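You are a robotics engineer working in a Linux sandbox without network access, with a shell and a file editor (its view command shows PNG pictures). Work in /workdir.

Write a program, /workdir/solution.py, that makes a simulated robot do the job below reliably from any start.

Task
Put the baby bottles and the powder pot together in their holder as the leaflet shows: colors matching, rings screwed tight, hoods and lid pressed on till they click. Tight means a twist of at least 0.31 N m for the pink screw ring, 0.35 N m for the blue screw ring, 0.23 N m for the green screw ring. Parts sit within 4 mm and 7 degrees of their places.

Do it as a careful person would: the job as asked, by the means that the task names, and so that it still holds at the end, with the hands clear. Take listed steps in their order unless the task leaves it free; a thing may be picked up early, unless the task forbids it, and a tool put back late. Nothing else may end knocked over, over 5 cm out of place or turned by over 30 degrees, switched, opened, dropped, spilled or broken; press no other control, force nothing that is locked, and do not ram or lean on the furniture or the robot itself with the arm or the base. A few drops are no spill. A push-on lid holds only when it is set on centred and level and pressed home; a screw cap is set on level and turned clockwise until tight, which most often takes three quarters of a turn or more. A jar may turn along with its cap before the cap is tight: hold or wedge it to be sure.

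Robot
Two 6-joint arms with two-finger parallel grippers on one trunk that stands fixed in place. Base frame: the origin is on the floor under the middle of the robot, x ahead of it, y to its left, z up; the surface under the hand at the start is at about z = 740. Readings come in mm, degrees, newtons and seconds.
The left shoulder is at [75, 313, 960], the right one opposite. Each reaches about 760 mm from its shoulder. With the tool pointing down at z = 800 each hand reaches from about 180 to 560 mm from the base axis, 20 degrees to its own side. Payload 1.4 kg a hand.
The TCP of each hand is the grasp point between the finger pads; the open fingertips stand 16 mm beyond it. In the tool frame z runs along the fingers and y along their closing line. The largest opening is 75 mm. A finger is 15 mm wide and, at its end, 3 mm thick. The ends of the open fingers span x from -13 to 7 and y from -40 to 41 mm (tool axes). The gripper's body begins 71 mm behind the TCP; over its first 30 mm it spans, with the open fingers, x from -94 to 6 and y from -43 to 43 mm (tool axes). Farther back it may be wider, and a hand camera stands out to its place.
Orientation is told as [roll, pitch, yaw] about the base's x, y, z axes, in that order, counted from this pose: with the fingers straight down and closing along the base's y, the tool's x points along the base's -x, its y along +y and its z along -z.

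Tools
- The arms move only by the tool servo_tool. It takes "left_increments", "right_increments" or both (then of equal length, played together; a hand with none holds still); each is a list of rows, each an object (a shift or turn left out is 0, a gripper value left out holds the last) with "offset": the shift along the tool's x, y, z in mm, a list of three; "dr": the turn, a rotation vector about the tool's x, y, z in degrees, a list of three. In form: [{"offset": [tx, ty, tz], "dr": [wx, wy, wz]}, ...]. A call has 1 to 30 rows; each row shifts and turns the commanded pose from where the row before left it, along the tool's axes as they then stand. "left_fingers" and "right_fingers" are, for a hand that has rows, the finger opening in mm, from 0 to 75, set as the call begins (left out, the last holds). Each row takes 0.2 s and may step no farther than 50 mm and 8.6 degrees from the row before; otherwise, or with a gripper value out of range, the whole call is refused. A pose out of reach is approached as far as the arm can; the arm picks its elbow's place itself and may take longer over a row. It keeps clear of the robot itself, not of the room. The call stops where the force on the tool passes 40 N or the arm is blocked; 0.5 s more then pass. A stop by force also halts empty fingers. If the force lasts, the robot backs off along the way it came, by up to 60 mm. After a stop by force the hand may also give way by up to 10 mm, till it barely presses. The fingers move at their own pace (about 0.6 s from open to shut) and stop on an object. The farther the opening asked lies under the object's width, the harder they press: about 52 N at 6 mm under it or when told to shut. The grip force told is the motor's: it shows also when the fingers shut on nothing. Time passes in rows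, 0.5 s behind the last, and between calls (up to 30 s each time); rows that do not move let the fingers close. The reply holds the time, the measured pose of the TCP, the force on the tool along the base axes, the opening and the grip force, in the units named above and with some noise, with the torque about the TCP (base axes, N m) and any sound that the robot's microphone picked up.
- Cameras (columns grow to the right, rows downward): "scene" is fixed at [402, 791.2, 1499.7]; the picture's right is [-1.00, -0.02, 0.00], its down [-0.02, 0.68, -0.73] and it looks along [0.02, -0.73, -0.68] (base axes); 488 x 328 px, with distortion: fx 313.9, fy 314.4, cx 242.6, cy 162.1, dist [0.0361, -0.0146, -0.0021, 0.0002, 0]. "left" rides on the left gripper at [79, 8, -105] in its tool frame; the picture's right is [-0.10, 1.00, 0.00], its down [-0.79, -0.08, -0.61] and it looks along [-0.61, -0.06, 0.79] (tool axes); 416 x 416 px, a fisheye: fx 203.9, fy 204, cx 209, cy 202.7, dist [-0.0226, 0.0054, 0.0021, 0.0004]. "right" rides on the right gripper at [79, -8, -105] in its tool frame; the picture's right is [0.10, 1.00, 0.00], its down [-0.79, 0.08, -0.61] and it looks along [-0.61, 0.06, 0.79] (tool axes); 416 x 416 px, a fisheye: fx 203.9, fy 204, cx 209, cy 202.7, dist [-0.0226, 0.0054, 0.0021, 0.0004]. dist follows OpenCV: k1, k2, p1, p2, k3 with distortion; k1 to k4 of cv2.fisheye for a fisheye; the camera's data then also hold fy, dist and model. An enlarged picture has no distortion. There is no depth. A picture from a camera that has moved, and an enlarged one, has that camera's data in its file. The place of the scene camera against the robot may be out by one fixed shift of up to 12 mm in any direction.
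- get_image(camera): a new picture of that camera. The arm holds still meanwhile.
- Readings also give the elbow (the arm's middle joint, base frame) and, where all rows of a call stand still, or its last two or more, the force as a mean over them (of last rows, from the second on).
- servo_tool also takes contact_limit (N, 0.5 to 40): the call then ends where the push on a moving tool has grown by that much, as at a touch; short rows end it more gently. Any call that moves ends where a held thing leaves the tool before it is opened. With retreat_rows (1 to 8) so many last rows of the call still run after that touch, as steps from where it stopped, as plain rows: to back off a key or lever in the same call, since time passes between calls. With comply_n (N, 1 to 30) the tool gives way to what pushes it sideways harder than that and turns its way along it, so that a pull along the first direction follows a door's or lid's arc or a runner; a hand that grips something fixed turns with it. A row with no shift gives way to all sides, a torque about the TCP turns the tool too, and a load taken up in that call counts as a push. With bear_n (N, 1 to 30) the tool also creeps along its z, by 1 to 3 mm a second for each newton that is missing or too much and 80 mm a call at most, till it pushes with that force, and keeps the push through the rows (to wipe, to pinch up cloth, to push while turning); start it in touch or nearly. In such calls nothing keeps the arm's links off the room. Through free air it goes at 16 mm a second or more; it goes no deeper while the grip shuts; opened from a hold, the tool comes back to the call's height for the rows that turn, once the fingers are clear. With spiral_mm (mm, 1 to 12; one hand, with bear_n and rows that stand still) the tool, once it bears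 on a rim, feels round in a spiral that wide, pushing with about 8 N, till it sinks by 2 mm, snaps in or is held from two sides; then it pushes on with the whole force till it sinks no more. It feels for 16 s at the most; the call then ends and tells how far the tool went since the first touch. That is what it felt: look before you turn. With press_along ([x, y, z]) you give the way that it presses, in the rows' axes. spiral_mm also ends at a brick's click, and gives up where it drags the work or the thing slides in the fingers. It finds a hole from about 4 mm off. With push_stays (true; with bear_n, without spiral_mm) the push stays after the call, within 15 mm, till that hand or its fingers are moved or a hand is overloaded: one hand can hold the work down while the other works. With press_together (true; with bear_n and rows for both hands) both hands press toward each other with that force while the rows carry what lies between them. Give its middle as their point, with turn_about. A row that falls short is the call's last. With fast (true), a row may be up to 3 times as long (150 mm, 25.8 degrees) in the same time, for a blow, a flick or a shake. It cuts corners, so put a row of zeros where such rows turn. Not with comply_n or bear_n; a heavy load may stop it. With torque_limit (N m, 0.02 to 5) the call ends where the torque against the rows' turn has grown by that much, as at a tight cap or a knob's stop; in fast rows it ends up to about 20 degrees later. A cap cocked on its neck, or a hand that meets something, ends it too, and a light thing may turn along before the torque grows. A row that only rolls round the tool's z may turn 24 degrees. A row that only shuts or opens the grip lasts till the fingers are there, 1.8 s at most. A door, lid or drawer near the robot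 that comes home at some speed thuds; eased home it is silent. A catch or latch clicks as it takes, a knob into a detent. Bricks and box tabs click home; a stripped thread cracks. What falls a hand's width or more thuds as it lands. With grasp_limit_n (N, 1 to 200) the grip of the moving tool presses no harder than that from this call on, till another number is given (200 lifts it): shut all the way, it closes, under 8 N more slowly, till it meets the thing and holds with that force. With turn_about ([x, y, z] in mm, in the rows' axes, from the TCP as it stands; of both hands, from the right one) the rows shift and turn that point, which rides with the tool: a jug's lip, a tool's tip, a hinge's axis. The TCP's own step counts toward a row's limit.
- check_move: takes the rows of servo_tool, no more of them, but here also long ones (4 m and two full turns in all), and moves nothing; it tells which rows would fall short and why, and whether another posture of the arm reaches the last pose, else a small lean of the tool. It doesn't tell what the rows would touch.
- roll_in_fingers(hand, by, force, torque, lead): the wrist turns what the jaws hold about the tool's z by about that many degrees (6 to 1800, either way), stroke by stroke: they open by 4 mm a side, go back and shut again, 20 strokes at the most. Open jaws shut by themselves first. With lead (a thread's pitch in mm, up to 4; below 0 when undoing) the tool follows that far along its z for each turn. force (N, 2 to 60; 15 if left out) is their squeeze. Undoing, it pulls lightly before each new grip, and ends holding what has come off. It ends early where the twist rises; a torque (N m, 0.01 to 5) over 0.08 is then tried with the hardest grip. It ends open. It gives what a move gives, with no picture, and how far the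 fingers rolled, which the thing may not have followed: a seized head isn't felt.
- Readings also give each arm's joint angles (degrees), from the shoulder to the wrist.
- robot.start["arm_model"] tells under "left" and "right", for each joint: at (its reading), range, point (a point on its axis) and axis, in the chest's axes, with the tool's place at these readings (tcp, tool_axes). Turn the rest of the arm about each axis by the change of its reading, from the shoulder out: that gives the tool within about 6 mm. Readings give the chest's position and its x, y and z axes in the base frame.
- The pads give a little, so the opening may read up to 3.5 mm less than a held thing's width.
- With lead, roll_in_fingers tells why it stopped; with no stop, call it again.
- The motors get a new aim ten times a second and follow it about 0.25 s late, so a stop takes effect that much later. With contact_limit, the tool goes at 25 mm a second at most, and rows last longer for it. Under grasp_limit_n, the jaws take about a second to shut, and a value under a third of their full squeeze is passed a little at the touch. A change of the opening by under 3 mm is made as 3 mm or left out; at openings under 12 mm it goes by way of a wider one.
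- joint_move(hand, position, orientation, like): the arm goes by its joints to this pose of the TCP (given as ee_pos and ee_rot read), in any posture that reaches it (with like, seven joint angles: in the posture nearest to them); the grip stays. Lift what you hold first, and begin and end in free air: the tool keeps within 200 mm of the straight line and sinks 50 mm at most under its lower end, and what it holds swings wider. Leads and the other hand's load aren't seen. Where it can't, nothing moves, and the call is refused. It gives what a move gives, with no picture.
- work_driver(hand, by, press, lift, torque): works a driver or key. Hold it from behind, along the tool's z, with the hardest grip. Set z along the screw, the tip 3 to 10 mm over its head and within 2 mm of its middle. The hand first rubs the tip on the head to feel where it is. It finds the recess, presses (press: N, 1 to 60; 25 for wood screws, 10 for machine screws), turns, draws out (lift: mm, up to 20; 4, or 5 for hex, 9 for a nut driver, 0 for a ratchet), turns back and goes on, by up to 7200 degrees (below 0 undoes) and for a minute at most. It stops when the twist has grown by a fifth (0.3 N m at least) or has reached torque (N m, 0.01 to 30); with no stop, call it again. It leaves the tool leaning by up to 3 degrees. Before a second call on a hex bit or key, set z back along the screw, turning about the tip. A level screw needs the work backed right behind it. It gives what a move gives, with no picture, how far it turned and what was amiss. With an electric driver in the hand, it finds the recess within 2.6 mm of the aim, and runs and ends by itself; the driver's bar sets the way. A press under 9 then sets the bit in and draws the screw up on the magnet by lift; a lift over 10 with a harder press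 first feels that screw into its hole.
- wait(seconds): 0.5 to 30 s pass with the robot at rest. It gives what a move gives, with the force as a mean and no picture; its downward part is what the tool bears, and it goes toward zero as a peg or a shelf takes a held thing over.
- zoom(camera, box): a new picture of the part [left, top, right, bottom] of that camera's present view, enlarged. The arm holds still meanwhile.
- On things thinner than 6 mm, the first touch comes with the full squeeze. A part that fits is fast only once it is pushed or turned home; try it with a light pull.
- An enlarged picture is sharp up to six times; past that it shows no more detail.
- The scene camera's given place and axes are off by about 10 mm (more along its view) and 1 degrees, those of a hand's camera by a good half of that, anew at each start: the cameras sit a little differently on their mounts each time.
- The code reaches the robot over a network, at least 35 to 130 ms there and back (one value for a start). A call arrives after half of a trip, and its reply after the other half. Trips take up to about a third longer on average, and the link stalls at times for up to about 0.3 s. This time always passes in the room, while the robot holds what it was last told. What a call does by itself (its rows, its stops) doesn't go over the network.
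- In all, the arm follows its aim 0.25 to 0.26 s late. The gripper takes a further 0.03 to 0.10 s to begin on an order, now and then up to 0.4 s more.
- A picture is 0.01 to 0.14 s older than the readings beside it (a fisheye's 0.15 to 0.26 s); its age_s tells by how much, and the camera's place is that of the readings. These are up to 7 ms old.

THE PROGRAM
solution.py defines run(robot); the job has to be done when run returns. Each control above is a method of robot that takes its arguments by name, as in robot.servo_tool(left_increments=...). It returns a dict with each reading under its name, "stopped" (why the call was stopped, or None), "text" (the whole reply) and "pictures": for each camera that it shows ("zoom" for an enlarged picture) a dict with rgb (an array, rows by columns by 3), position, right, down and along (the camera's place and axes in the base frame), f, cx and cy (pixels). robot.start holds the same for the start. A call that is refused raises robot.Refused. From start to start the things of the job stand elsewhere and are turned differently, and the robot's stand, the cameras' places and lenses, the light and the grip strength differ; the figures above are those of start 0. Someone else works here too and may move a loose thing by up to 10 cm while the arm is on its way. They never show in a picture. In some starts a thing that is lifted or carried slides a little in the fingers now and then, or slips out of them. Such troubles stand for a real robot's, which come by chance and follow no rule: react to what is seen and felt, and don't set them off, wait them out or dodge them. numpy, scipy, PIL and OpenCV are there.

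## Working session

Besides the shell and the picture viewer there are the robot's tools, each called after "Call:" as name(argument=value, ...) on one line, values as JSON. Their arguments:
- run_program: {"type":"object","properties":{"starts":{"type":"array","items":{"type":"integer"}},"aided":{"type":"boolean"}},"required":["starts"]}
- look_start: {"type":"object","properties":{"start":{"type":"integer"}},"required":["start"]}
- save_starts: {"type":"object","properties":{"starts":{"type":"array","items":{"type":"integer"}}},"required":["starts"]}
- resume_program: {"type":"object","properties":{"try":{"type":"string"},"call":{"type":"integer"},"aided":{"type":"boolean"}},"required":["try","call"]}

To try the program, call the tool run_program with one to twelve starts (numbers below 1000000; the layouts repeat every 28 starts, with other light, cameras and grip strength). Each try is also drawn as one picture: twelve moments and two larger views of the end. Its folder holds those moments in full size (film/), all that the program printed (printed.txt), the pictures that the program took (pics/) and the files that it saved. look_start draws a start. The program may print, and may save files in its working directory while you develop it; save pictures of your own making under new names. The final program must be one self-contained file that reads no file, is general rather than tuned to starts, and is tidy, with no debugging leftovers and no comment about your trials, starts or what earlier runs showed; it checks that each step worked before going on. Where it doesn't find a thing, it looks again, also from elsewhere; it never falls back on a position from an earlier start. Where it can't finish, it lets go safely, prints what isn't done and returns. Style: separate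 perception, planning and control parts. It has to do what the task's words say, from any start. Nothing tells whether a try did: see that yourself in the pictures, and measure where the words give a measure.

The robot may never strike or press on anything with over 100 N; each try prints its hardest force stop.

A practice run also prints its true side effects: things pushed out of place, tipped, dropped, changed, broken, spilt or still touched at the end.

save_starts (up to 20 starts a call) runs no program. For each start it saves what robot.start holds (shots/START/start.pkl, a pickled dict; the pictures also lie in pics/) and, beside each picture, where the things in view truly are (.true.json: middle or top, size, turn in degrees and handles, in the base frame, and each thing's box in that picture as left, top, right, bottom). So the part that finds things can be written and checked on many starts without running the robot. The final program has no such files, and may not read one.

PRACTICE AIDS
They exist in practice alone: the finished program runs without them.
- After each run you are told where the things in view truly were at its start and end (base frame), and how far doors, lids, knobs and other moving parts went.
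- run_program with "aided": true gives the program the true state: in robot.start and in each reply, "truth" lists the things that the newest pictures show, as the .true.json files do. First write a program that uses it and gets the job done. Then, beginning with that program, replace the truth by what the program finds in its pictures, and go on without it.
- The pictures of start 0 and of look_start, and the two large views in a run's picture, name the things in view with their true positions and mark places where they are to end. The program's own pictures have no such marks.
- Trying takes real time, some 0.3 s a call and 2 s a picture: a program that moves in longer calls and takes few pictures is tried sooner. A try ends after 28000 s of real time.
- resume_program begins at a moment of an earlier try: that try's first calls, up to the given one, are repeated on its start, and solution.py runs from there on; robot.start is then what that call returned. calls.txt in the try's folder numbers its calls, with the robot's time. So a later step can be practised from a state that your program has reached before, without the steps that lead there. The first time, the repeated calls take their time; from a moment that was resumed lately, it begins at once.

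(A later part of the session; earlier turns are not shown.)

```bash
cd /workdir && ls && wc -l src/*.py exp/*.py dev/*.py && cat dev/build.sh && cat src/a_geometry.py src/b_models.py
```

```text
dev
exp
pics
runs
shots
solution.py
src
src_old
start0
view
   205 src/a_geometry.py
   240 src/b_models.py
   283 src/c_vision.py
    93 src/d_calibration.py
   208 src/e_search.py
   119 src/f_room.py
   113 src/g_closeup.py
   430 src/h_plan.py
   180 src/i_control.py
   455 src/j_job.py
   106 exp/common.py
    34 exp/e1.py
    15 exp/e2.py
    20 exp/e3.py
    36 exp/e4.py
    20 exp/e5.py
    24 exp/e6.py
    23 exp/p1.py
    53 exp/p2.py
    36 exp/p3.py
    10 exp/p4.py
   120 exp/z_log.py
    23 exp/zz.py
    58 dev/b.py
    23 dev/band.py
    14 dev/bb.py
    24 dev/bias.py
    18 dev/col.py
    69 dev/fing.py
    26 dev/fr.py
    32 dev/hue.py
    47 dev/k.py
    19 dev/kin0.py
    36 dev/lay.py
    83 dev/lib.py
    16 dev/miss.py
    10 dev/mm.py
    20 dev/mont.py
    15 dev/near.py
    49 dev/pl.py
    50 dev/pnp.py
    16 dev/prof.py
    19 dev/rect.py
    41 dev/reg.py
    11 dev/reg2.py
    45 dev/reg3.py
    25 dev/repnp.py
    12 dev/rm.py
     4 dev/rm2.py
    14 dev/roomview.py
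    23 dev/stand.py
     3 dev/sv.py
     9 dev/t1.py
     7 dev/t10.py
    15 dev/t2.py
    15 dev/t3.py
    13 dev/t4.py
     4 dev/t5.py
     7 dev/t6.py
    12 dev/t7.py
    16 dev/t8.py
    16 dev/t9.py
    13 dev/top.py
    10 dev/v.py
    14 dev/why.py
  3819 total
#!/bin/bash
# usage: build.sh [extra files]
cd /workdir; cat src/[a-y]_*.py "$@" > solution.py; python3 -c "import ast;ast.parse(open('solution.py').read())" && wc -l solution.py
"""Assembles a baby bottle set in its holder with two soft-jointed arms.

Sections: geometry, models, perception, planning, control and the job itself.
Lengths are in mm, angles in degrees, poses are 4 x 4 matrices in the base frame.
"""
import itertools
from collections import Counter
from dataclasses import dataclass

import cv2
import numpy as np
from scipy import ndimage
from scipy.linalg import block_diag
from scipy.optimize import least_squares
from scipy.spatial import ConvexHull
from scipy.spatial.transform import Rotation

# =============================================================================
# Geometry
# =============================================================================

X, Y, Z = np.eye(3)
TABLE = 740.0
SIDE = {"left": 1, "right": -1}
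DOWN = np.diag([-1.0, 1.0, -1.0])

UPPER_ARM = 264.0
FOREARM = np.array([245.0, 0.0, 60.0])
WRIST_LINK = 74.0
WRIST_TO_TCP = np.array([44.0, 0.0, 166.3])
JOINT_MIN = np.array([-148.0, -88.0, 14.0, -88.0, 2.0, -118.0])
JOINT_MAX = np.array([173.0, 118.0, 175.0, 88.0, 178.0, 118.0])


def unit(v):
    v = np.asarray(v, float)
    return v / np.maximum(np.linalg.norm(v, axis=-1, keepdims=True), 1e-12)


def length(v):
    return np.linalg.norm(v, axis=-1)


def wrap(angle):
    return (angle + 180.0) % 360.0 - 180.0


def heading(v):
    return np.degrees(np.arctan2(v[..., 1], v[..., 0]))


def direction(angle):
    a = np.radians(angle)
    return np.stack([np.cos(a), np.sin(a), 0.0 * a], -1)


def angle_between(a, b):
    return np.degrees(np.arccos(np.clip(np.sum(unit(a) * unit(b), -1), -1, 1)))


def flat(v):
    return np.asarray(v, float) * [1.0, 1.0, 0.0]


def ramp(x, low, high):
    return np.clip((x - low) / (high - low), 0.0, 1.0)


def about(axis, angle):
    """Rotations about the coordinate axis 0, 1 or 2; the angle may be an array."""
    a = np.radians(np.asarray(angle, float))
    i, j = (axis + 1) % 3, (axis + 2) % 3
    m = np.zeros(a.shape + (3, 3))
    m[..., axis, axis] = 1.0
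    m[..., i, i] = m[..., j, j] = np.cos(a)
    m[..., j, i] = np.sin(a)
    m[..., i, j] = -np.sin(a)
    return m


def turn(vector):
    return Rotation.from_rotvec(vector, degrees=True).as_matrix()


def turn_vector(matrix):
    return Rotation.from_matrix(matrix).as_rotvec(degrees=True)


def align(a, b):
    """The smallest rotation that takes direction a to direction b."""
    return turn(unit(np.cross(a, b) + [1e-10, 0, 0]) * angle_between(a, b)[..., None])


def pose(position=(0.0, 0.0, 0.0), rotation=np.eye(3)):
    position, rotation = np.asarray(position, float), np.asarray(rotation, float)
    t = np.zeros(np.broadcast_shapes(position.shape[:-1], rotation.shape[:-2]) + (4, 4))
    t[..., :3, :3], t[..., :3, 3], t[..., 3, 3] = rotation, position, 1.0
    return t


def rotated(rotation, v):
    return np.einsum("...ij,...j->...i", rotation, v)


def inverse(t):
    back = np.swapaxes(t[..., :3, :3], -1, -2)
    return pose(-rotated(back, t[..., :3, 3]), back)


def apply(t, points):
    """One point or a list of points, moved by one pose or by each of several."""
    points = np.asarray(points, float)
    moved = points @ np.swapaxes(t[..., :3, :3], -1, -2)
    return moved + (t[..., :3, 3] if points.ndim == 1 else t[..., None, :3, 3])


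def shifted(t, offset):
    return pose(t[..., :3, 3] + offset, t[..., :3, :3])


def turned(t, rotation, centre):
    return pose(centre + rotated(rotation, t[..., :3, 3] - centre), rotation @ t[..., :3, :3])


def blend(a, b, share):
    """Poses on the straight way from a to b."""
    share = np.asarray(share, float)[..., None]
    swing = turn_vector(a[:3, :3].T @ b[:3, :3])
    return pose(a[:3, 3] + share * (b[:3, 3] - a[:3, 3]), a[:3, :3] @ turn(share * swing))


def tool_rotation(yaw, lean):
    """Fingers closing level; a positive lean swings them away from the camera's side."""
    return about(2, yaw) @ about(1, -np.asarray(lean, float)) @ DOWN


def arm_base(hand):
    return np.array([60.0, 300.0 * SIDE[hand], 960.0])


def arm_chain(hand, q):
    """Tool pose, joint origins and joint axes for one or many sets of joint angles."""
    s, q = SIDE[hand], np.asarray(q, float)
    r1 = about(2, -s * q[..., 0])
    r2 = r1 @ about(1, q[..., 1])
    r3 = r2 @ about(1, q[..., 2] - 90)
    r4 = r3 @ about(1, q[..., 3] - 90)
    r5 = r4 @ about(0, s * (q[..., 4] - 90))
    tool = r5 @ about(2, s * q[..., 5]) @ DOWN
    shoulder = arm_base(hand) + 20.0 * r1[..., 0]
    elbow = shoulder + UPPER_ARM * r2[..., 2]
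    knuckle = elbow + r3 @ FOREARM
    wrist = knuckle - WRIST_LINK * r4[..., 2]
    origins = np.stack([arm_base(hand) + 0 * wrist, shoulder, elbow, knuckle, wrist, wrist], -2)
    pitch = r1[..., 1]
    axes = np.stack([-s * r1[..., 2], pitch, pitch, pitch, s * r4[..., 0], s * r5[..., 2]], -2)
    return pose(wrist + tool @ WRIST_TO_TCP, tool), origins, axes


def forward(hand, q):
    return arm_chain(hand, q)[0]


def inverse_kinematics(hand, t):
    """Joint angles for one or many tool poses; NaN where the arm is too short."""
    s, r = SIDE[hand], t[..., :3, :3]
    wrist = t[..., :3, 3] - r @ WRIST_TO_TCP - arm_base(hand)
    azimuth = heading(wrist)
    local = about(2, -azimuth) @ r
    pitch = np.degrees(np.arctan2(local[..., 0, 2], local[..., 2, 2])) % 360
    swing = np.degrees(np.arcsin(np.clip(local[..., 1, 2], -1, 1)))
    roll = heading((about(0, -swing) @ about(1, 180 - pitch) @ local @ DOWN)[..., 0])
    out = length(wrist[..., :2]) - 20.0 - WRIST_LINK * np.sin(np.radians(pitch))
    up = wrist[..., 2] - WRIST_LINK * np.cos(np.radians(pitch))
    fore = length(FOREARM)
    cosine = (out ** 2 + up ** 2 - UPPER_ARM ** 2 - fore ** 2) / (2 * UPPER_ARM * fore)
    bend = np.arccos(np.where(np.abs(cosine) <= 1, cosine, np.nan))
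    q2 = np.degrees(np.arctan2(out, up) - np.arctan2(fore * np.sin(bend), UPPER_ARM + fore * cosine))
    q3 = np.degrees(bend + np.arctan2(FOREARM[2], FOREARM[0]))
    return np.stack([-s * azimuth, q2, q3, pitch - q2 - q3, 90 + s * swing, s * roll], -1)


def joint_room(q):
    """Degrees left to the nearest joint limit; negative where the pose is out of reach."""
    return np.nan_to_num(np.minimum(q - JOINT_MIN, JOINT_MAX - q).min(-1), nan=-99.0)


def jacobian(hand, q, point=None):
    """Shift of a point on the tool and turn of the tool, per degree of each joint."""
    tool, origins, axes = arm_chain(hand, q)
    point = tool[:3, 3] if point is None else point
    return np.vstack([np.radians(1.0) * np.cross(axes, point - origins).T, axes.T])


def gravity_load(hand, q):
    """Rough torque in N m that the arm's own weight puts on each joint."""
    tool, origins, axes = arm_chain(hand, q)
    o = np.moveaxis(origins, -2, 0)
    masses = [((o[1] + o[2]) / 2, 1.4), ((o[2] + o[3]) / 2, 1.0), (o[3], 0.45), (o[4], 0.4),
              (apply(tool, [-44.0, 0.0, -100.0]), 0.8)]
    load = np.zeros(np.shape(q))
    for link, (centre, mass) in enumerate(masses, 2):
        moment = np.cross(centre[..., None, :] - origins, -9.81e-3 * mass * Z)
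        load[..., :link] += np.sum(moment * axes, -1)[..., :link]
    return load


# =============================================================================
# Models of the parts and of the gripper
# =============================================================================

def box(xs, ys, zs):
    return list(itertools.product(xs, ys, zs))


def along(corners, spacing):
    """Points about evenly spread along a polyline, with its direction at each."""
    corners = np.asarray(corners, float)
    points, tangents = [], []
    for a, b in zip(corners, corners[1:]):
        count = max(1, int(round(length(b - a) / spacing)))
        points.append(a + np.outer((np.arange(count) + 0.5) / count, b - a))
        tangents.append(np.tile(unit(b - a), (count, 1)))
    return np.vstack(points), np.vstack(tangents)


class Shape:
    """A body of revolution. Its profile runs (radius, height) from the bottom, round the outside.

    painted lists the profile's segments that bear the part's colour (all, if left out). The largest patch of
    that colour has its middle at the height mark and shows an area of about patch mm2; vivid tells how
    saturated it looks. bulk is the profile of what else must not be touched.
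    """
    HALO = 50

    def __init__(self, profile, patch, mark, painted=None, centre=None, bulk=(), vivid=1.0):
        self.profile = np.array(profile, float)
        self.start, self.end = self.profile[:-1], self.profile[1:]
        step = unit(self.end - self.start)
        self.normal = np.c_[step[:, 1], -step[:, 0]]
        count = len(self.start)
        self.painted = np.isin(np.arange(count), range(count) if painted is None else painted)
        self.radius, self.height = self.profile.max(0)
        self.middle, self.span = self.height / 2 * Z, np.hypot(self.radius, self.height / 2)
        self.patch, self.mark, self.vivid = patch, mark * Z, vivid
        self.centre = (self.height / 2 if centre is None else centre) * Z
        rim = np.vstack([along(line, 0.5)[0] for line in (profile, bulk) if len(line)])
        widths = np.full(int(self.height) + 2 * self.HALO, -1.0)
        np.maximum.at(widths, np.round(rim[:, 1]).astype(int) + self.HALO, rim[:, 0])
        self.reach = widths.max()
        self.distances = ndimage.distance_transform_edt(np.arange(self.reach + self.HALO) > widths[:, None] + 0.5)
        levels = np.flatnonzero(widths >= 0)
        levels = np.unique(np.r_[levels[::15], levels[-1], np.flatnonzero(widths == self.reach)[[0, -1]]])
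        self.skin = np.vstack([widths[z] * direction(np.arange(0, 360, 30)) + (z - self.HALO) * Z for z in levels])

    def distance(self, points):
        """About how far points in the shape's own frame lie from it."""
        z, r = points[..., 2] + self.HALO + 0.5, np.hypot(points[..., 0], points[..., 1]) + 0.5
        near_z, near_r = np.clip(z, 0, len(self.distances) - 1), np.minimum(r, self.distances.shape[1] - 1)
        return self.distances[near_z.astype(int), near_r.astype(int)] + np.maximum(np.abs(z - near_z), r - near_r)

    def hit(self, eye, rays):
        """For each ray from the eye: its multiple at the first hit (inf if none) and the segment."""
        (r0, z0), (r1, z1) = self.start.T, self.end.T
        level = z0 == z1
        slope = (r1 - r0) / np.where(level, 1.0, z1 - z0)
        rise = np.where(np.abs(rays[:, 2:]) < 1e-9, 1e-9, rays[:, 2:])
        at_eye = r0 + slope * (eye[2] - z0)
        a = np.sum(rays[:, :2] ** 2, 1)[:, None] - (slope * rise) ** 2
        b = (rays[:, :2] @ eye[:2])[:, None] - slope * rise * at_eye
        c = eye[:2] @ eye[:2] - at_eye ** 2
        root = np.sqrt(np.where(b * b - a * c >= 0, b * b - a * c, np.nan))
        a = np.where(np.abs(a) < 1e-12, 1e-12, a)
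        t = np.stack([(-b - root) / a, (-b + root) / a])
        z = eye[2] + t * rise
        t = np.where((t > 0) & ((z - z0) * (z - z1) <= 0), t, np.inf).min(0)
        plane = (z0 - eye[2]) / rise
        r = np.hypot(eye[0] + plane * rays[:, :1], eye[1] + plane * rays[:, 1:2])
        t = np.where(level, np.where((plane > 0) & ((r - r0) * (r - r1) <= 0), plane, np.inf), t)
        return t.min(1), t.argmin(1)

    def edges(self, eye, spacing):
        """Points and tangents of the rims and outlines that may show from the eye."""
        points, tangents = [], []
        for i in range(1, len(self.start)):
            r, z = self.profile[i]
            before, after = self.normal[i - 1], self.normal[i]
            ring = direction(np.linspace(0, 360, int(np.clip(6.3 * r / spacing, 8, 90)), endpoint=False))
            rim = r * ring + z * Z
            sight = eye - rim
            faces = [n[0] * np.sum(ring * sight, 1) + n[1] * sight[:, 2] > 0 for n in (before, after)]
            marked = before @ after < 0.75 or self.painted[i - 1] != self.painted[i]
            shows = (faces[0] != faces[1]) | (faces[0] & marked)
            points.append(rim[shows])
            tangents.append(np.cross(Z, ring[shows]))
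        for a, b, n in zip(self.start, self.end, self.normal):
            if n[0] < 0.05:
                continue
            cosine = (n[0] * a[0] + n[1] * (a[1] - eye[2])) / (n[0] * max(length(eye[:2]), 1e-6))
            count = int(min(length(b - a) / spacing, 30))
            if abs(cosine) < 1 and count:
                r, z = (a + np.outer((np.arange(count) + 0.5) / count, b - a)).T
                for sign in (-1, 1):
                    out = direction(heading(eye) + sign * np.degrees(np.arccos(cosine)))
                    points.append(np.outer(r, out) + np.outer(z, Z))
                    tangents.append(np.tile(unit((b - a)[0] * out + (b - a)[1] * Z), (count, 1)))
        return np.vstack(points), np.vstack(tangents)


SHAPES = {
    "bottle": Shape([(0, 0), (24.2, 0), (25.6, 1.5), (25.6, 11.5), (25.8, 18.5), (25.6, 70.2), (25.8, 81.5),
                     (25.6, 84), (17.6, 98), (17.6, 112), (15.6, 112), (15.6, 98), (0, 98)],
                    560, 76, painted=[3, 5], centre=80, bulk=[(26, 0), (26, 92)], vivid=0.6),
    "pot": Shape([(0, 0), (24.5, 0), (26, 1.5), (26, 52), (21.8, 52), (21.8, 61), (18.6, 61), (18.6, 52),
                  (0, 52)], 3200, 32, centre=50),
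    "vent": Shape([(0, 0), (3.6, 0), (3.6, 81), (10.5, 81), (14.3, 84), (14.3, 87), (17.5, 87), (17.5, 90),
                   (9, 90), (9, 100), (0, 100)], 1050, 72, centre=88),
    "teat": Shape([(0, 0), (17.5, 0), (17.5, 2.5), (13.4, 2.5), (13.4, 12), (12.4, 15.7), (10, 19.5), (7, 23),
                   (5.5, 27), (5.1, 28.5), (5.6, 31.5), (3.5, 36), (0, 36)], 700, 11, painted=range(3, 12), centre=8),
    "ring": Shape([(19, 0), (26, 0), (26, 13.3), (21.9, 13.3), (21.9, 21.5), (14.3, 21.5), (14.3, 13.3),
                   (19, 13.3), (19, 0)], 1900, 11, centre=15),
    "hood": Shape([(0, 0), (26, 0), (25.4, 41), (23, 43), (12, 44.5), (0, 45)], 3000, 23, centre=30),
    "lid": Shape([(0, 0), (26, 0), (26, 11), (25, 12), (0, 12)], 2200, 6),
    "well": Shape([(27.4, 0), (32.2, 0), (32.2, 26), (30.2, 26), (27.4, 23.5), (27.4, 0)], 2200, 13, centre=20,
                  bulk=[(50, -8), (50, 0)]),
}
PLATE = 8.0
WELL_PITCH = 80.0
WELL_ORDER = ("pink", "blue", "green", "yellow")
WELL_OFFSETS = WELL_PITCH * (np.arange(4) - 1.5)
BOTTLE_COLOURS = WELL_ORDER[:3]
# The leaflet's order, and how high over its well's floor each part ends.
SEATS = {"pot": 0.0, "bottle": 0.0, "vent": 27.0, "teat": 117.0, "ring": 101.3, "lid": 52.0, "hood": 114.6}
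STEPS = list(SEATS)
STACKS = {**dict.fromkeys(BOTTLE_COLOURS, ("bottle", "vent", "teat", "ring", "hood")), "yellow": ("pot", "lid")}
KIT = ([("well", colour) for colour in WELL_ORDER]
       + [(kind, colour) for kind in ("bottle", "ring", "hood") for colour in BOTTLE_COLOURS]
       + [("pot", "cream"), ("lid", "yellow")] + 3 * [("vent", "teal"), ("teat", "amber")])


@dataclass(eq=False)
class Part:
    """A thing of the set. Its pose's z runs along its axis; well is the one that it sits in, once it does."""
    kind: str
    colour: str
    pose: np.ndarray
    well: "Part" = None

    @property
    def shape(self):
        return SHAPES[self.kind]

    @property
    def foot(self):
        return self.pose[:3, 3]

    @property
    def centre(self):
        return apply(self.pose, self.shape.centre)

    @property
    def axis(self):
        return self.pose[:3, 2]

    @property
    def skin(self):
        return apply(self.pose, self.shape.skin)

    @property
    def name(self):
        return f"{self.colour} {self.kind}"

    @property
    def loose(self):
        return self.kind != "well" and self.well is None

    @property
    def frame(self):
        """The pose with its y level, and upright if it nearly is. A well keeps its x along the holder."""
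        if self.axis[2] > 0.97:
            return pose(self.centre - self.shape.centre, about(2, heading(self.pose[:3, 0]) * (self.kind == "well")))
        return pose(self.foot, about(2, heading(self.axis)) @ about(1, angle_between(self.axis, Z)))

    def at(self, place, fixed=False):
        """A copy at another pose; a fixed one doesn't count as loose."""
        return Part(self.kind, self.colour, place, self.well or (self if fixed else None))

    def seated(self, well):
        return Part(self.kind, self.colour, pose(well.foot + SEATS[self.kind] * Z), well)

    def suits(self, well):
        return self.kind in STACKS[well.colour] and self.colour in (well.colour, "cream", "teal", "amber")


class Block:
    """A convex body, given by its corners."""

    def __init__(self, corners):
        self.middle = np.mean(corners, 0)
        self.span = length(corners - self.middle).max()
        self.planes = np.unique(ConvexHull(corners).equations.round(6), axis=0)

    def hit(self, eye, rays):
        toward = rays @ self.planes[:, :3].T
        t = -(self.planes[:, :3] @ eye + self.planes[:, 3]) / np.where(np.abs(toward) < 1e-9, 1e-9, toward)
        enter, leave = np.where(toward < 0, t, -np.inf).max(1), np.where(toward >= 0, t, np.inf).min(1)
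        return np.where((enter < leave) & (enter > 0), enter, np.inf), np.zeros(len(rays), int)


# One finger in tool axes, with y counted outward from its pad. The edges are those that its camera sees.
FINGER_EDGES = ([(-45.3, 1.9, -30), (-35.1, 1.2, -19), (-25, 0.5, -8), (-17.8, 0, 0), (-13.4, 0, 5), (-7.9, 0, 12)],
                [(7.5, 0.5, 13), (7.5, 2, 13)],
                [(7.5, 2.5, 11), (7.7, 3.5, 4), (7.4, 5, -3), (7.4, 6.7, -13), (8.3, 12, -28), (8.2, 18.3, -43)])
FINGER_PIECES = (box([-8, 8], [-0.3, 3], [14]) + box([-30, 8], [-0.3, 7.2], [-13]),
                 box([-30, 8], [0, 7.2], [-13]) + box([-96, 9], [1, 28], [-58, -72]) + box([-96], [1, 12], [-46]))
PALM = (Block(box([-96, 10], [-48, 48], [-103, -62])), Block(box([-75, -12], [-32, 32], [-230, -100])))
FINGERTIP = 15.0
WIDEST = 75.0


def finger_points(points, opening):
    """Points of one finger as they lie on both fingers at an opening."""
    shifted_out = np.asarray(points, float) + opening / 2 * Y
    return np.vstack([shifted_out, shifted_out * [1, -1, 1]])


def gripper_blocks(opening):
    pieces = [half for piece in FINGER_PIECES for half in np.split(finger_points(piece, opening), 2)]
    return [Block(piece) for piece in pieces] + list(PALM)


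# Sections of a finger as (z, lowest x, thickness).
FINGER_SECTIONS = ((FINGERTIP, -7, 2.5), (7, -12, 3), (-2, -19, 5), (-11, -28, 6.5), (-20, -36, 9), (-30, -45, 12),
                   (-35, -62, 14), (-40, -79, 17), (-46, -96, 20), (-58, -96, 28))


def gripper_balls(hand, opening):
    """Middles (tool axes) and radii of balls that together stand for the fingers, palm, wrist and camera."""
    finger = [(x, y, z) for z, low, thickness in FINGER_SECTIONS
              for x in np.linspace(low, 8, int((8 - low) / 13) + 2) for y in (0, thickness)]
    palm = box(np.linspace(-86, 0, 6), np.linspace(-38, 38, 5), [-72, -93])
    wrist = box([-44], [0], [-125, -166, -200])
    camera = [(x, 8 * SIDE[hand], -126) for x in (15, 35, 55)] + [(84, 8 * SIDE[hand], -121)]
    radii = 2 * len(finger) * [0] + len(palm) * [11] + len(wrist) * [38] + [14, 14, 14, 21]
    return np.vstack([finger_points(finger, opening), palm, wrist, camera]), np.array(radii, float)
```

```bash
cd /workdir && cat src/h_plan.py
```

```text
# =============================================================================
# Planning
# =============================================================================

SPINS = np.arange(0.0, 360.0, 10.0)
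BODY_FRONT = 115.0
BLOCKER_COST = 8.0
HOP_COST = 3.0
WEDGE = 13.0


@dataclass
class Handling:
    """How a kind of part is gripped and set in its place."""
    height: float   # of the grip on the part's axis
    depth: float    # of the grip beyond the TCP
    floor: float    # the height on the part that the fingertips stay over
    width: float
    opening: float
    force: float
    early: float    # how far over its last height it is let go
    gate: float     # how far over that it has to be centred
    lift: float     # how far over that it is clear of its stack
    ease: float     # the lean of the tool that begins to make setting it in place harder
    leans: tuple = ((-60, 70),)

    def __post_init__(self):
        lean = np.concatenate([np.arange(low, high + 1, 2.5) for low, high in self.leans])[:, None] + 0 * SPINS
        tip = (FINGERTIP - self.depth) * np.cos(np.radians(lean)) + 8.0 * np.abs(np.sin(np.radians(lean)))
        height = np.maximum(self.height, self.floor + tip)
        self.grasps = pose(height[..., None] * Z, tool_rotation(SPINS, lean)) @ pose(-self.depth * Z)


HANDLING = {
    "bottle": Handling(72.0, 8.0, 0.0, 51.3, 68, 40, 0.0, 30, 55, 28),
    "pot": Handling(40.0, 8.0, 30.0, 51.5, 68, 40, 0.0, 30, 55, 28),
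    "vent": Handling(88.5, 8.0, 0.0, 33.5, 48, 22, 12.0, 0, 95, 40, ((-110, 135),)),
    "teat": Handling(9.0, 10.5, 4.5, 26.6, 44, 10, 0.0, 14, 40, 20),
    "ring": Handling(7.0, 10.5, 2.5, 51.3, 66, 45, 6.4, 16, 62, 18),
    "hood": Handling(24.0, 6.0, 10.0, 50.3, 66, 59, 0.0, 13, 56, 18),
    "lid": Handling(7.0, 10.5, 2.5, 51.3, 66, 59, 0.0, 13, 40, 18),
    "well": Handling(12.0, 8.0, 5.0, 63.7, 74, 59, 0.0, 0, 45, 45),
}
# Grips that only serve to bring a part out of a tight or a far place: a vent's tube, a ring's collar, a teat's tip.
SPARE_GRIPS = {
    "vent": Handling(48.0, 11.5, 0.0, 7.2, 24, 22, 0.0, 0, 0, 45, ((-135, -65), (82.5, 135))),
    "ring": Handling(18.0, 12.5, 13.8, 43.0, 58, 25, 0.0, 0, 0, 45),
    "teat": Handling(29.0, 11.0, 0.0, 10.0, 32, 8, 0.0, 0, 0, 45),
}


class Mishap(Exception):
    """A step did not go as planned."""


@dataclass
class Carry:
    """One hand takes a part and sets it down. grasp is the tool in the part's frame, end the tool's last pose."""
    hand: str
    part: Part
    handling: Handling
    grasp: np.ndarray
    goal: Part
    end: np.ndarray
    cost: float


@dataclass
class Hold:
    """A part in a hand. inside is its pose in tool axes, origin its pose before it was taken."""
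    hand: str
    part: Part
    handling: Handling
    inside: np.ndarray
    origin: np.ndarray

    @property
    def skin(self):
        """The load's surface in tool axes; a well stands for the whole holder."""
        along_holder = WELL_OFFSETS - WELL_OFFSETS[WELL_ORDER.index(self.part.colour)] if self.part.kind == "well" else [0]
        return np.vstack([apply(self.inside, self.part.shape.skin + offset * X) for offset in along_holder])


def approach_height(part):
    """How far over its grasp the open fingers are clear of a part."""
    handling = HANDLING[part.kind]
    if part.axis[2] < 0.9:
        return max(45.0, part.shape.radius + 36)
    return max(handling.lift, 45.0, part.shape.height - handling.height + 22)


def strain(points):
    """A quick guess, for each hand, of how awkward it is to work at points on the table."""
    radius = np.array([length(flat(points - arm_base(hand))) for hand in SIDE])
    return (np.maximum(radius - 440, 0) / 90) ** 2 + (np.maximum(290 - radius, 0) / 60) ** 2


def cheapest(costs):
    return min(own.min() for own in costs.values())


def longest_run(flags):
    """First index and length of the longest run of true flags round a circle."""
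    twice = np.r_[flags, flags]
    return max(((i, int(np.argmin(np.r_[twice[i:i + len(flags)], False]))) for i in range(len(flags))),
               key=lambda run: run[1])


def paced(hand, route, speed):
    """Joint angles along a route, one set for each row of at most speed mm."""
    knots = np.linspace(0, len(route) - 1, 24 * (len(route) - 1) + 1)
    fine = np.stack([np.interp(knots, np.arange(len(route)), column) for column in route.T], 1)
    poses = forward(hand, fine)
    steps = inverse(poses[:-1]) @ poses[1:]
    cost = np.maximum(length(steps[:, :3, 3]), 6.0 * length(turn_vector(steps[:, :3, :3])))
    done = np.r_[0, np.cumsum(cost + 1e-6)]
    count = int(np.ceil(done[-1] / speed))
    count += min(count - 1, 2)
    pace = np.minimum(np.minimum(np.arange(1, count + 1), np.arange(count, 0, -1)), 3.0)
    marks = np.cumsum(pace) / pace.sum() * done[-1]
    return np.stack([np.interp(marks, done, column) for column in fine.T], 1)


class Planner:
    """Chooses grasps, resting places and ways for the arms. site holds the wells as they are to stand."""

    def __init__(self, models, room, parts):
        self.models, self.room, self.parts = models, room, parts
        self.site = self.wells
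        self.front = min(part.centre[0] for part in parts)

    @property
    def wells(self):
        return [part for part in self.parts if part.kind == "well"]

    def others(self, *parts):
        return [other for other in self.parts if other not in parts]

    def moving_with(self, part):
        return self.wells if part.kind == "well" else [part]

    def stack(self, well):
        return [well] + sorted((p for p in self.parts if p.well is well), key=lambda p: STEPS.index(p.kind))

    def later(self, part, well):
        """What will stand round a part when its turn comes."""
        step = STEPS.index(part.kind)
        stacks = [Part(kind, own.colour, pose()).seated(own) for own in self.site for kind in STACKS[own.colour]
                  if STEPS.index(kind) < step + (own is not well)]
        return self.site + stacks + [p for p in self.others(part) if p.loose and STEPS.index(p.kind) >= step]

    def gaps(self, hand, q, opening, obstacles, load=np.zeros((0, 3))):
        """How far the arm and its load stay from the table, the robot's body, the room and each obstacle."""
        middles, radii = gripper_balls(hand, opening)
        tools, joints = self.models[hand].tool(q), arm_chain(hand, q)[1]
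        forearm = joints[:, 3:4] + np.array([[0.0], [0.25], [0.5]]) * (joints[:, 2:3] - joints[:, 3:4])
        points = np.concatenate([forearm, apply(tools, np.vstack([middles, load]))], 1)
        radii = np.r_[np.full(3, 38.0), radii, np.zeros(len(load))]
        gaps = np.full((3 + len(obstacles), len(q)), 99.0)
        gaps[0] = (points[..., 2] - TABLE - radii).min(1)
        gaps[1] = (points[..., 0] - BODY_FRONT - radii)[:, 3:].min(1)
        gaps[2] = (self.room.distance(points) - radii).min(1)
        for row, part in zip(gaps[3:], obstacles):
            near = (length(points[:, ::3] - part.centre) < 150).any(1)
            row[near] = (part.shape.distance(apply(inverse(part.pose), points[near])) - radii).min(1)
        return gaps

    def rate(self, hand, tools, lift, opening, obstacles, ease, grace=0.0):
        """The cost of working at each tool pose, coming down from lift mm above it; inf where that can't be.

        grace narrows the margins, so that a plan need not be given up for a small correction.
        """
        q, high = (self.models[hand].joints(shifted(tools, height * Z)) for height in (0.0, lift))
        room = np.minimum(joint_room(q), joint_room(high)) + grace / 2
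        fit = (room > 2.5) & (np.minimum(q[..., 2], high[..., 2]) > 21 - grace) & (np.abs(tools[..., 2, 1]) < 0.65)
        costs = np.full(fit.shape, np.inf)
        if fit.any():
            q, gaps = q[fit], self.gaps(hand, q[fit], opening, obstacles) + grace
            price = np.r_[np.inf, np.inf, [BLOCKER_COST if part.loose else np.inf for part in obstacles]]
            costs[fit] = ((angle_between(tools[fit][:, :3, 2], -Z) / ease) ** 2 + 6 * tools[fit][:, 2, 1] ** 2
                          + 1.5 * ramp(room[fit], 14, 2) ** 2 + 2 * ramp(q[:, 2], 55, 21) ** 2
                          + 0.3 * (q[:, 5] / 90) ** 2 + 2 * (ramp(gaps[1:], 16, 2) ** 2).sum(0)
                          + np.where(gaps[1:] < 2, price[:, None], 0).sum(0) + np.where(gaps[0] < 1.5, np.inf, 0))
        return costs

    def picks(self, part, obstacles, grips=HANDLING):
        """For each hand, the costs of taking the part or of setting it down there, by lean and spin."""
        handling = grips[part.kind]
        tools = part.frame @ handling.grasps
        if part.kind == "well":
            tools[:, SPINS % 180 != 90] = np.nan
        return {hand: self.rate(hand, tools, approach_height(part), handling.opening, obstacles, 45) for hand in SIDE}

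    def seats(self, goal, obstacles):
        handling = HANDLING[goal.kind]
        tools = shifted(goal.frame @ handling.grasps, handling.early * Z)
        return {hand: self.rate(hand, tools, handling.lift, handling.opening, obstacles, handling.ease)
                for hand in SIDE}

    def still_fits(self, carry):
        """Whether a carry's grasp can be taken as things now stand."""
        part, opening = carry.part, carry.handling.opening
        obstacles = [p.at(p.pose, fixed=True) for p in self.others(*self.moving_with(part))]
        return np.isfinite(self.rate(carry.hand, (part.frame @ carry.grasp)[None], 30.0, opening, obstacles, 45, 3.0)[0])

    def stance(self, hold, goal, now):
        """The tool pose that sets a held part down at its goal, not far from the pose now; None if there is none."""
        handling, spins = hold.handling, np.arange(0.0, 1 if goal.kind == "well" else 360, 5.0)
        tools = goal.frame @ pose(rotation=about(2, spins)) @ inverse(hold.inside)
        tools = shifted(tools, handling.early * Z * bool(goal.well))
        obstacles = [p.at(p.pose, fixed=True) for p in self.others(*self.moving_with(hold.part))]
        lift, ease = (handling.lift, handling.ease) if goal.well else (30.0, 45)
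        costs = self.rate(hold.hand, tools, lift, handling.opening, obstacles, ease, 3.0)
        costs += angle_between(tools[:, :3, 0], now[:3, 0]) / 120
        return tools[costs.argmin()] if np.isfinite(costs.min()) else None

    def refuge(self, hold, now):
        """A tool pose that puts a held part back where it was, or else on a free place of the table."""
        part = hold.part.at(hold.origin)
        places = [[part]] if part.skin[:, 2].min() < TABLE + 12 else []
        if part.loose:
            places = itertools.chain(places, itertools.islice(self.resting_places(hold.part, None, np.zeros((0, 3))), 60))
        stances = (self.stance(hold, rest, now) for ways in places for rest in ways)
        return next((tool for tool in stances if tool is not None), None)

    def viewpoint(self, hold, hover, top):
        """A tool pose near hover from which the camera looks down on a stack's top, past what the hand holds."""
        model, gripper = self.models[hold.hand], gripper_blocks(hold.handling.width)
        offsets = [radius * direction(SPINS[::3]) + height * Z for radius, height in ((52, 5), (52, 40), (30, 40))]
        tools = shifted(hover, np.vstack(offsets + [5 * Z]))
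        q, rim = model.joints(tools), top.centre + (top.shape.radius + 4) * direction(SPINS[::2])
        gaps = self.gaps(hold.hand, np.nan_to_num(q), hold.handling.width, self.others(hold.part), hold.skin).min(0)
        costs = 3 * ramp(joint_room(q), 8, 0) + 99 * (joint_room(q) < 0) + 20 * ramp(gaps, 16, 0) ** 2
        for index, tool in enumerate(tools):
            camera = tool @ model.mount
            sight = top.centre - camera[:3, 3]
            bodies = [(block, tool) for block in gripper] + [(hold.part.shape, tool @ hold.inside)]
            costs[index] += (6 * occluded(camera[:3, 3], rim, bodies).mean() + (tool - hover)[2, 3] / 60
                             + ((angle_between(sight, -Z) - 14) / 22) ** 2 + (angle_between(sight, camera[:3, 2]) / 45) ** 4)
        return tools[costs.argmin()]

    @staticmethod
    def join(part, picks, goal, places, grips=HANDLING):
        """The best carry. Both ends share the lean; only for the holder they share the spin, too."""
        handling, options = grips[part.kind], []
        for hand in SIDE:
            rest = places[hand] if part.kind == "well" else places[hand].min(1, keepdims=True)
            total = picks[hand] + rest
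            lean, spin = np.unravel_index(total.argmin(), total.shape)
            last = spin if part.kind == "well" else places[hand][lean].argmin()
            end = shifted(goal.frame @ handling.grasps[lean, last], handling.early * Z * bool(goal.well))
            options.append(Carry(hand, part, handling, handling.grasps[lean, spin], goal, end, total[lean, spin]))
        return min(options, key=lambda carry: carry.cost)

    def resting_places(self, part, well, reserved):
        """Free places on the table for a part on its way to a well, the most promising first."""
        spots = np.array(box(np.arange(self.front, 620, 22.0), np.arange(-500, 501, 22.0), [TABLE]))
        taken = np.vstack([other.skin for other in self.others(part) + self.site] + [reserved])
        margin = np.minimum(length(flat(spots[:, None] - taken)).min(1), self.room.space(spots) + 6) - part.shape.reach
        promise = ((strain(part.centre)[:, None] + 0.4 * strain(spots)).min(0) + length(spots - part.centre) / 600
                   + (strain((well or part).foot)[:, None] + strain(spots)).min(0) + 2 * ramp(margin, 70, 15) ** 2)
        promise[(margin < 18) | (length(flat(spots - part.centre)) < 45) & (part.kind != "vent")] = np.inf
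        while np.isfinite(promise.min()):
            spot = spots[promise.argmin()]
            promise[length(spots - spot) < 40] = np.inf
            if part.kind != "vent":
                yield [part.at(pose(spot))]
                continue
            ways = [part.at(resting_pose(spot - 87 * direction(a), a, *USUAL_RESTS["vent"][0])) for a in SPINS[::2]]
            yield [way for way in ways if self.room.space(way.skin).min() > 10
                   and length(flat(way.skin[:, None] - taken)).min() > 14]

    def hop(self, part, reserved=np.zeros((0, 3))):
        """The carry to a resting place from which the part gets to its well best, at the cost of both."""
        well, others = self.well_for(part), self.others(part)
        grips, picks = HANDLING, self.picks(part, others)
        if part.kind in SPARE_GRIPS and cheapest(self.picks(part, others, SPARE_GRIPS)) + 3 < cheapest(picks):
            grips, picks = SPARE_GRIPS, self.picks(part, others, SPARE_GRIPS)
        later, goal = self.later(part, well), part.seated(well)
        seats, options = self.seats(goal, later), []
        for ways in itertools.islice(self.resting_places(part, well, reserved), 50 * np.isfinite(cheapest(picks))):
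            for rest in ways:
                carry = self.join(part, picks, rest, self.picks(rest, others, grips), grips)
                if np.isfinite(carry.cost):
                    carry.cost += min(self.join(rest, self.picks(rest, later), goal, seats).cost, 15.0)
                    options.append(carry)
            if len(options) >= (40 if part.kind == "vent" else 10):
                break
        return min(options, key=lambda carry: carry.cost, default=None)

    def well_for(self, part):
        """The well that a loose part is meant for; of like parts, the one farthest left gets the left well."""
        alike = sorted((p for p in self.parts if p.loose and p.name == part.name), key=lambda p: p.centre[1])
        filled = [p.well.colour for p in self.parts if p.kind == part.kind and p.well]
        wells = sorted((w for w in self.site if part.suits(w) and w.colour not in filled), key=lambda w: w.foot[1])
        return wells[alike.index(part)]

    def unblocked(self, carry, depth=0):
        """The carry itself or, where a loose part is in its way, the carry that takes that one aside."""
        if carry is None or not np.isfinite(carry.cost) or depth > 3:
            raise Mishap("there is no way to take it")
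        obstacles = [part for part in self.others(carry.part) if part.loose]
        tools = np.array([carry.part.frame @ carry.grasp, carry.end])
        opening = carry.handling.opening
        gaps = self.gaps(carry.hand, self.models[carry.hand].joints(tools), opening, obstacles)[3:].min(1)
        if gaps.min(initial=99) >= 2:
            return carry
        blocker = obstacles[gaps.argmin()]
        reserved = apply(tools, gripper_balls(carry.hand, opening)[0]).reshape(-1, 3)
        return self.unblocked(self.hop(blocker, reserved), depth + 1)

    def next_carry(self, part, hops):
        """The next carry on a loose part's way into the holder; hops tells how many it has had."""
        well, others = self.well_for(part), self.others(part)
        picks, goal = self.picks(part, others), part.seated(well)
        carry = self.join(part, picks, goal, self.seats(goal, others))
        if carry.cost > HOP_COST * (1 + hops) + cheapest(picks) or np.isinf(carry.cost):
            hop = self.hop(part)
            if hop and hop.cost + HOP_COST * (1 + hops) < carry.cost:
                carry = hop
        return self.unblocked(carry)

    def rescue(self):
        """A carry that brings out a part which could not be taken once the holder is filled, if there is one."""
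        for part in (p for p in self.parts if p.loose):
            well = self.well_for(part)
            later = cheapest(self.picks(part, self.later(part, well)))
            if later > 5 and later > 2 + cheapest(self.picks(part, self.others(part))):
                return self.unblocked(self.hop(part))
        return None

    def site_costs(self, feet):
        """For holders whose wells stand at the given feet, a guess of what the job would cost."""
        radius = np.array([length(flat(feet - arm_base(hand))) for hand in SIDE])
        screwing = ((np.maximum(radius - 440, 0) / 45) ** 2 + (np.maximum(290 - radius, 0) / 30) ** 2).min(0)
        costs = screwing[:, :3].sum(1) + 3 * (ramp(self.room.distance(feet + 60 * Z), 130, 50) ** 2).sum(1)
        for part in (p for p in self.parts if p.loose):
            there = strain(feet[:, WELL_ORDER.index(self.well_for(part).colour)])
            direct = (np.maximum(strain(part.centre)[:, None], there) + 2 * there).min(0)
            costs += np.minimum(direct, HOP_COST + strain(part.centre).min() + 2 * there.min(0))
            gap = length(flat(feet[:, :, None] - part.skin[::3])).min((1, 2)) - 50
            costs += HOP_COST * np.where(gap < 6, 1.0, 0.2 * ramp(gap, 50, 6))
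        return costs

    def holder_carry(self):
        """Chooses where the holder is to stand and tells the next carry toward that; none if it stands well."""
        wells = self.site = self.wells
        poses = np.array(box(np.arange(self.front, 540, 15.0), np.arange(-300, 301, 20.0), np.arange(-180, 180, 10.0)))
        feet = flat(poses)[:, None] + WELL_OFFSETS[:, None] * direction(poses[:, 2:]) + wells[0].foot[2] * Z
        swing = np.abs(wrap(poses[:, 2] - heading(wells[0].pose[:3, 0])))
        keep = (self.room.space(feet).min(1) > 48) & (swing < 115) & (feet[..., 0].min(1) >= self.front)
        costs = self.site_costs(feet[keep]) + 2 * HOP_COST + swing[keep] / 60
        staying = self.site_costs(np.array([[well.foot for well in wells]]))[0]
        picks = {index: self.picks(wells[index], self.others(*wells)) for index in (1, 2)}
        for place in poses[keep][np.argsort(costs)[:min(200, np.sum(costs < staying))]]:
            site = holder_wells(flat(place), place[2])
            in_way = [part for part in self.others(*wells)
                      if min(length(flat(part.skin - well.foot)).min() for well in site) < 56]
            rest = [part for part in self.others(*wells, *in_way)]
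            carry = min((self.join(wells[i], picks[i], site[i], self.picks(site[i], rest)) for i in picks),
                        key=lambda option: option.cost)
            if np.isfinite(carry.cost):
                self.site = site
                if not in_way:
                    return self.unblocked(carry)
                return self.unblocked(self.hop(in_way[0]))
        return None

    @staticmethod
    def detours(start, goal):
        """Ways between two sets of joint angles, from the straight one to those that rise or draw the arm in."""
        up = np.array([0, -1, 0, 1, 0, 0])
        rises = sorted(itertools.product((0, 6, 13, 22), repeat=2), key=sum)
        for first, second in rises:
            yield [start + first * up, goal + second * up]
        for drawn_in in ([10, 90, 70], [-8, 85, 80]):
            for first, second in rises:
                middle = [np.r_[q[0], drawn_in, 90, q[5]] for q in (start, goal)]
                yield [start + first * up, *middle, goal + second * up]

    def route(self, hand, start, goal, opening, obstacles, load, upright=None):
        """Joint angles on the clearest way through the air. upright is an axis of the tool that has to stay so."""
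        model, best = self.models[hand], (-np.inf, None)
        for knots in self.detours(start, goal):
            knots = np.clip(knots, JOINT_MIN + 1, JOINT_MAX - 1)
            path = np.vstack([start, paced(hand, np.vstack([start, knots, goal]), 20.0)])
            tools = model.tool(path)
            if upright is not None:
                level = model.joints(turned(tools, align(tools[:, :3, :3] @ upright, Z), tools[:, :3, 3]))[1:-1]
                path[1:-1] = np.where(joint_room(level)[:, None] > 0, level, path[1:-1])
            gaps = self.gaps(hand, path, opening, obstacles, load)
            gone = np.r_[0, np.cumsum(length(np.diff(tools[:, :3, 3], axis=0)))]
            wanted = np.minimum(gaps[:, :1] + 0.1 * gone, gaps[:, -1:] + 0.1 * (gone[-1] - gone)).clip(max=25)
            score = (gaps - wanted).min() + 3
            if score > best[0] + 1:
                best = (score, path[1:])
            if score >= 0:
                break
        return best[1]

    def stroke(self, ring, hands=SIDE):
        """The hand and the tool poses of the best clockwise stroke round a ring."""
        handling, options = HANDLING["ring"], []
        tools = ring.frame @ handling.grasps[24:43:2]
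        obstacles = [part for part in self.others(ring) if part.well is not ring.well]
        for hand in hands:
            for row, costs in zip(tools, self.rate(hand, tools, 50.0, handling.opening, obstacles, 25)):
                first, count = longest_run(costs < min(costs.min() + 3, BLOCKER_COST))
                run = (first + np.arange(count))[::-1][:19] % len(SPINS)
                if count > 4:
                    options.append((600 / (10 * len(run) - 10) + costs[run].mean(), hand, row[run]))
        if not options:
            raise Mishap("there is no room to turn it")
        return min(options, key=lambda option: option[0])[1:]

    def wedge(self, hand, ring, stroke):
        """Where in the stroke to grip, and the axis to lean the bottle about so that it jams in its well."""
        obstacles = [part for part in self.others(ring) if part.well is not ring.well]
        foot, options = ring.foot - SEATS["ring"] * Z, []
        for sign in (-1, 1):
            axis = sign * ring.well.pose[:3, 1]
            q = self.models[hand].joints(turned(stroke, turn(WEDGE * axis), foot))
            gaps = self.gaps(hand, np.nan_to_num(q), HANDLING["ring"].width, obstacles).min(0)
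            merit = np.minimum(gaps, 8) - 4 * ramp(joint_room(q), 15, 0) - 99 * (joint_room(q) < 1)
            slant = np.abs(stroke[:, :3, 1] @ axis)
            options += [(merit[i:i + 5].min() - 4 * abs(slant[i + 1] - 0.7), i, axis)
                        for i in range(len(stroke) - 4)]
        return max(options, key=lambda option: option[0])[1:]
```

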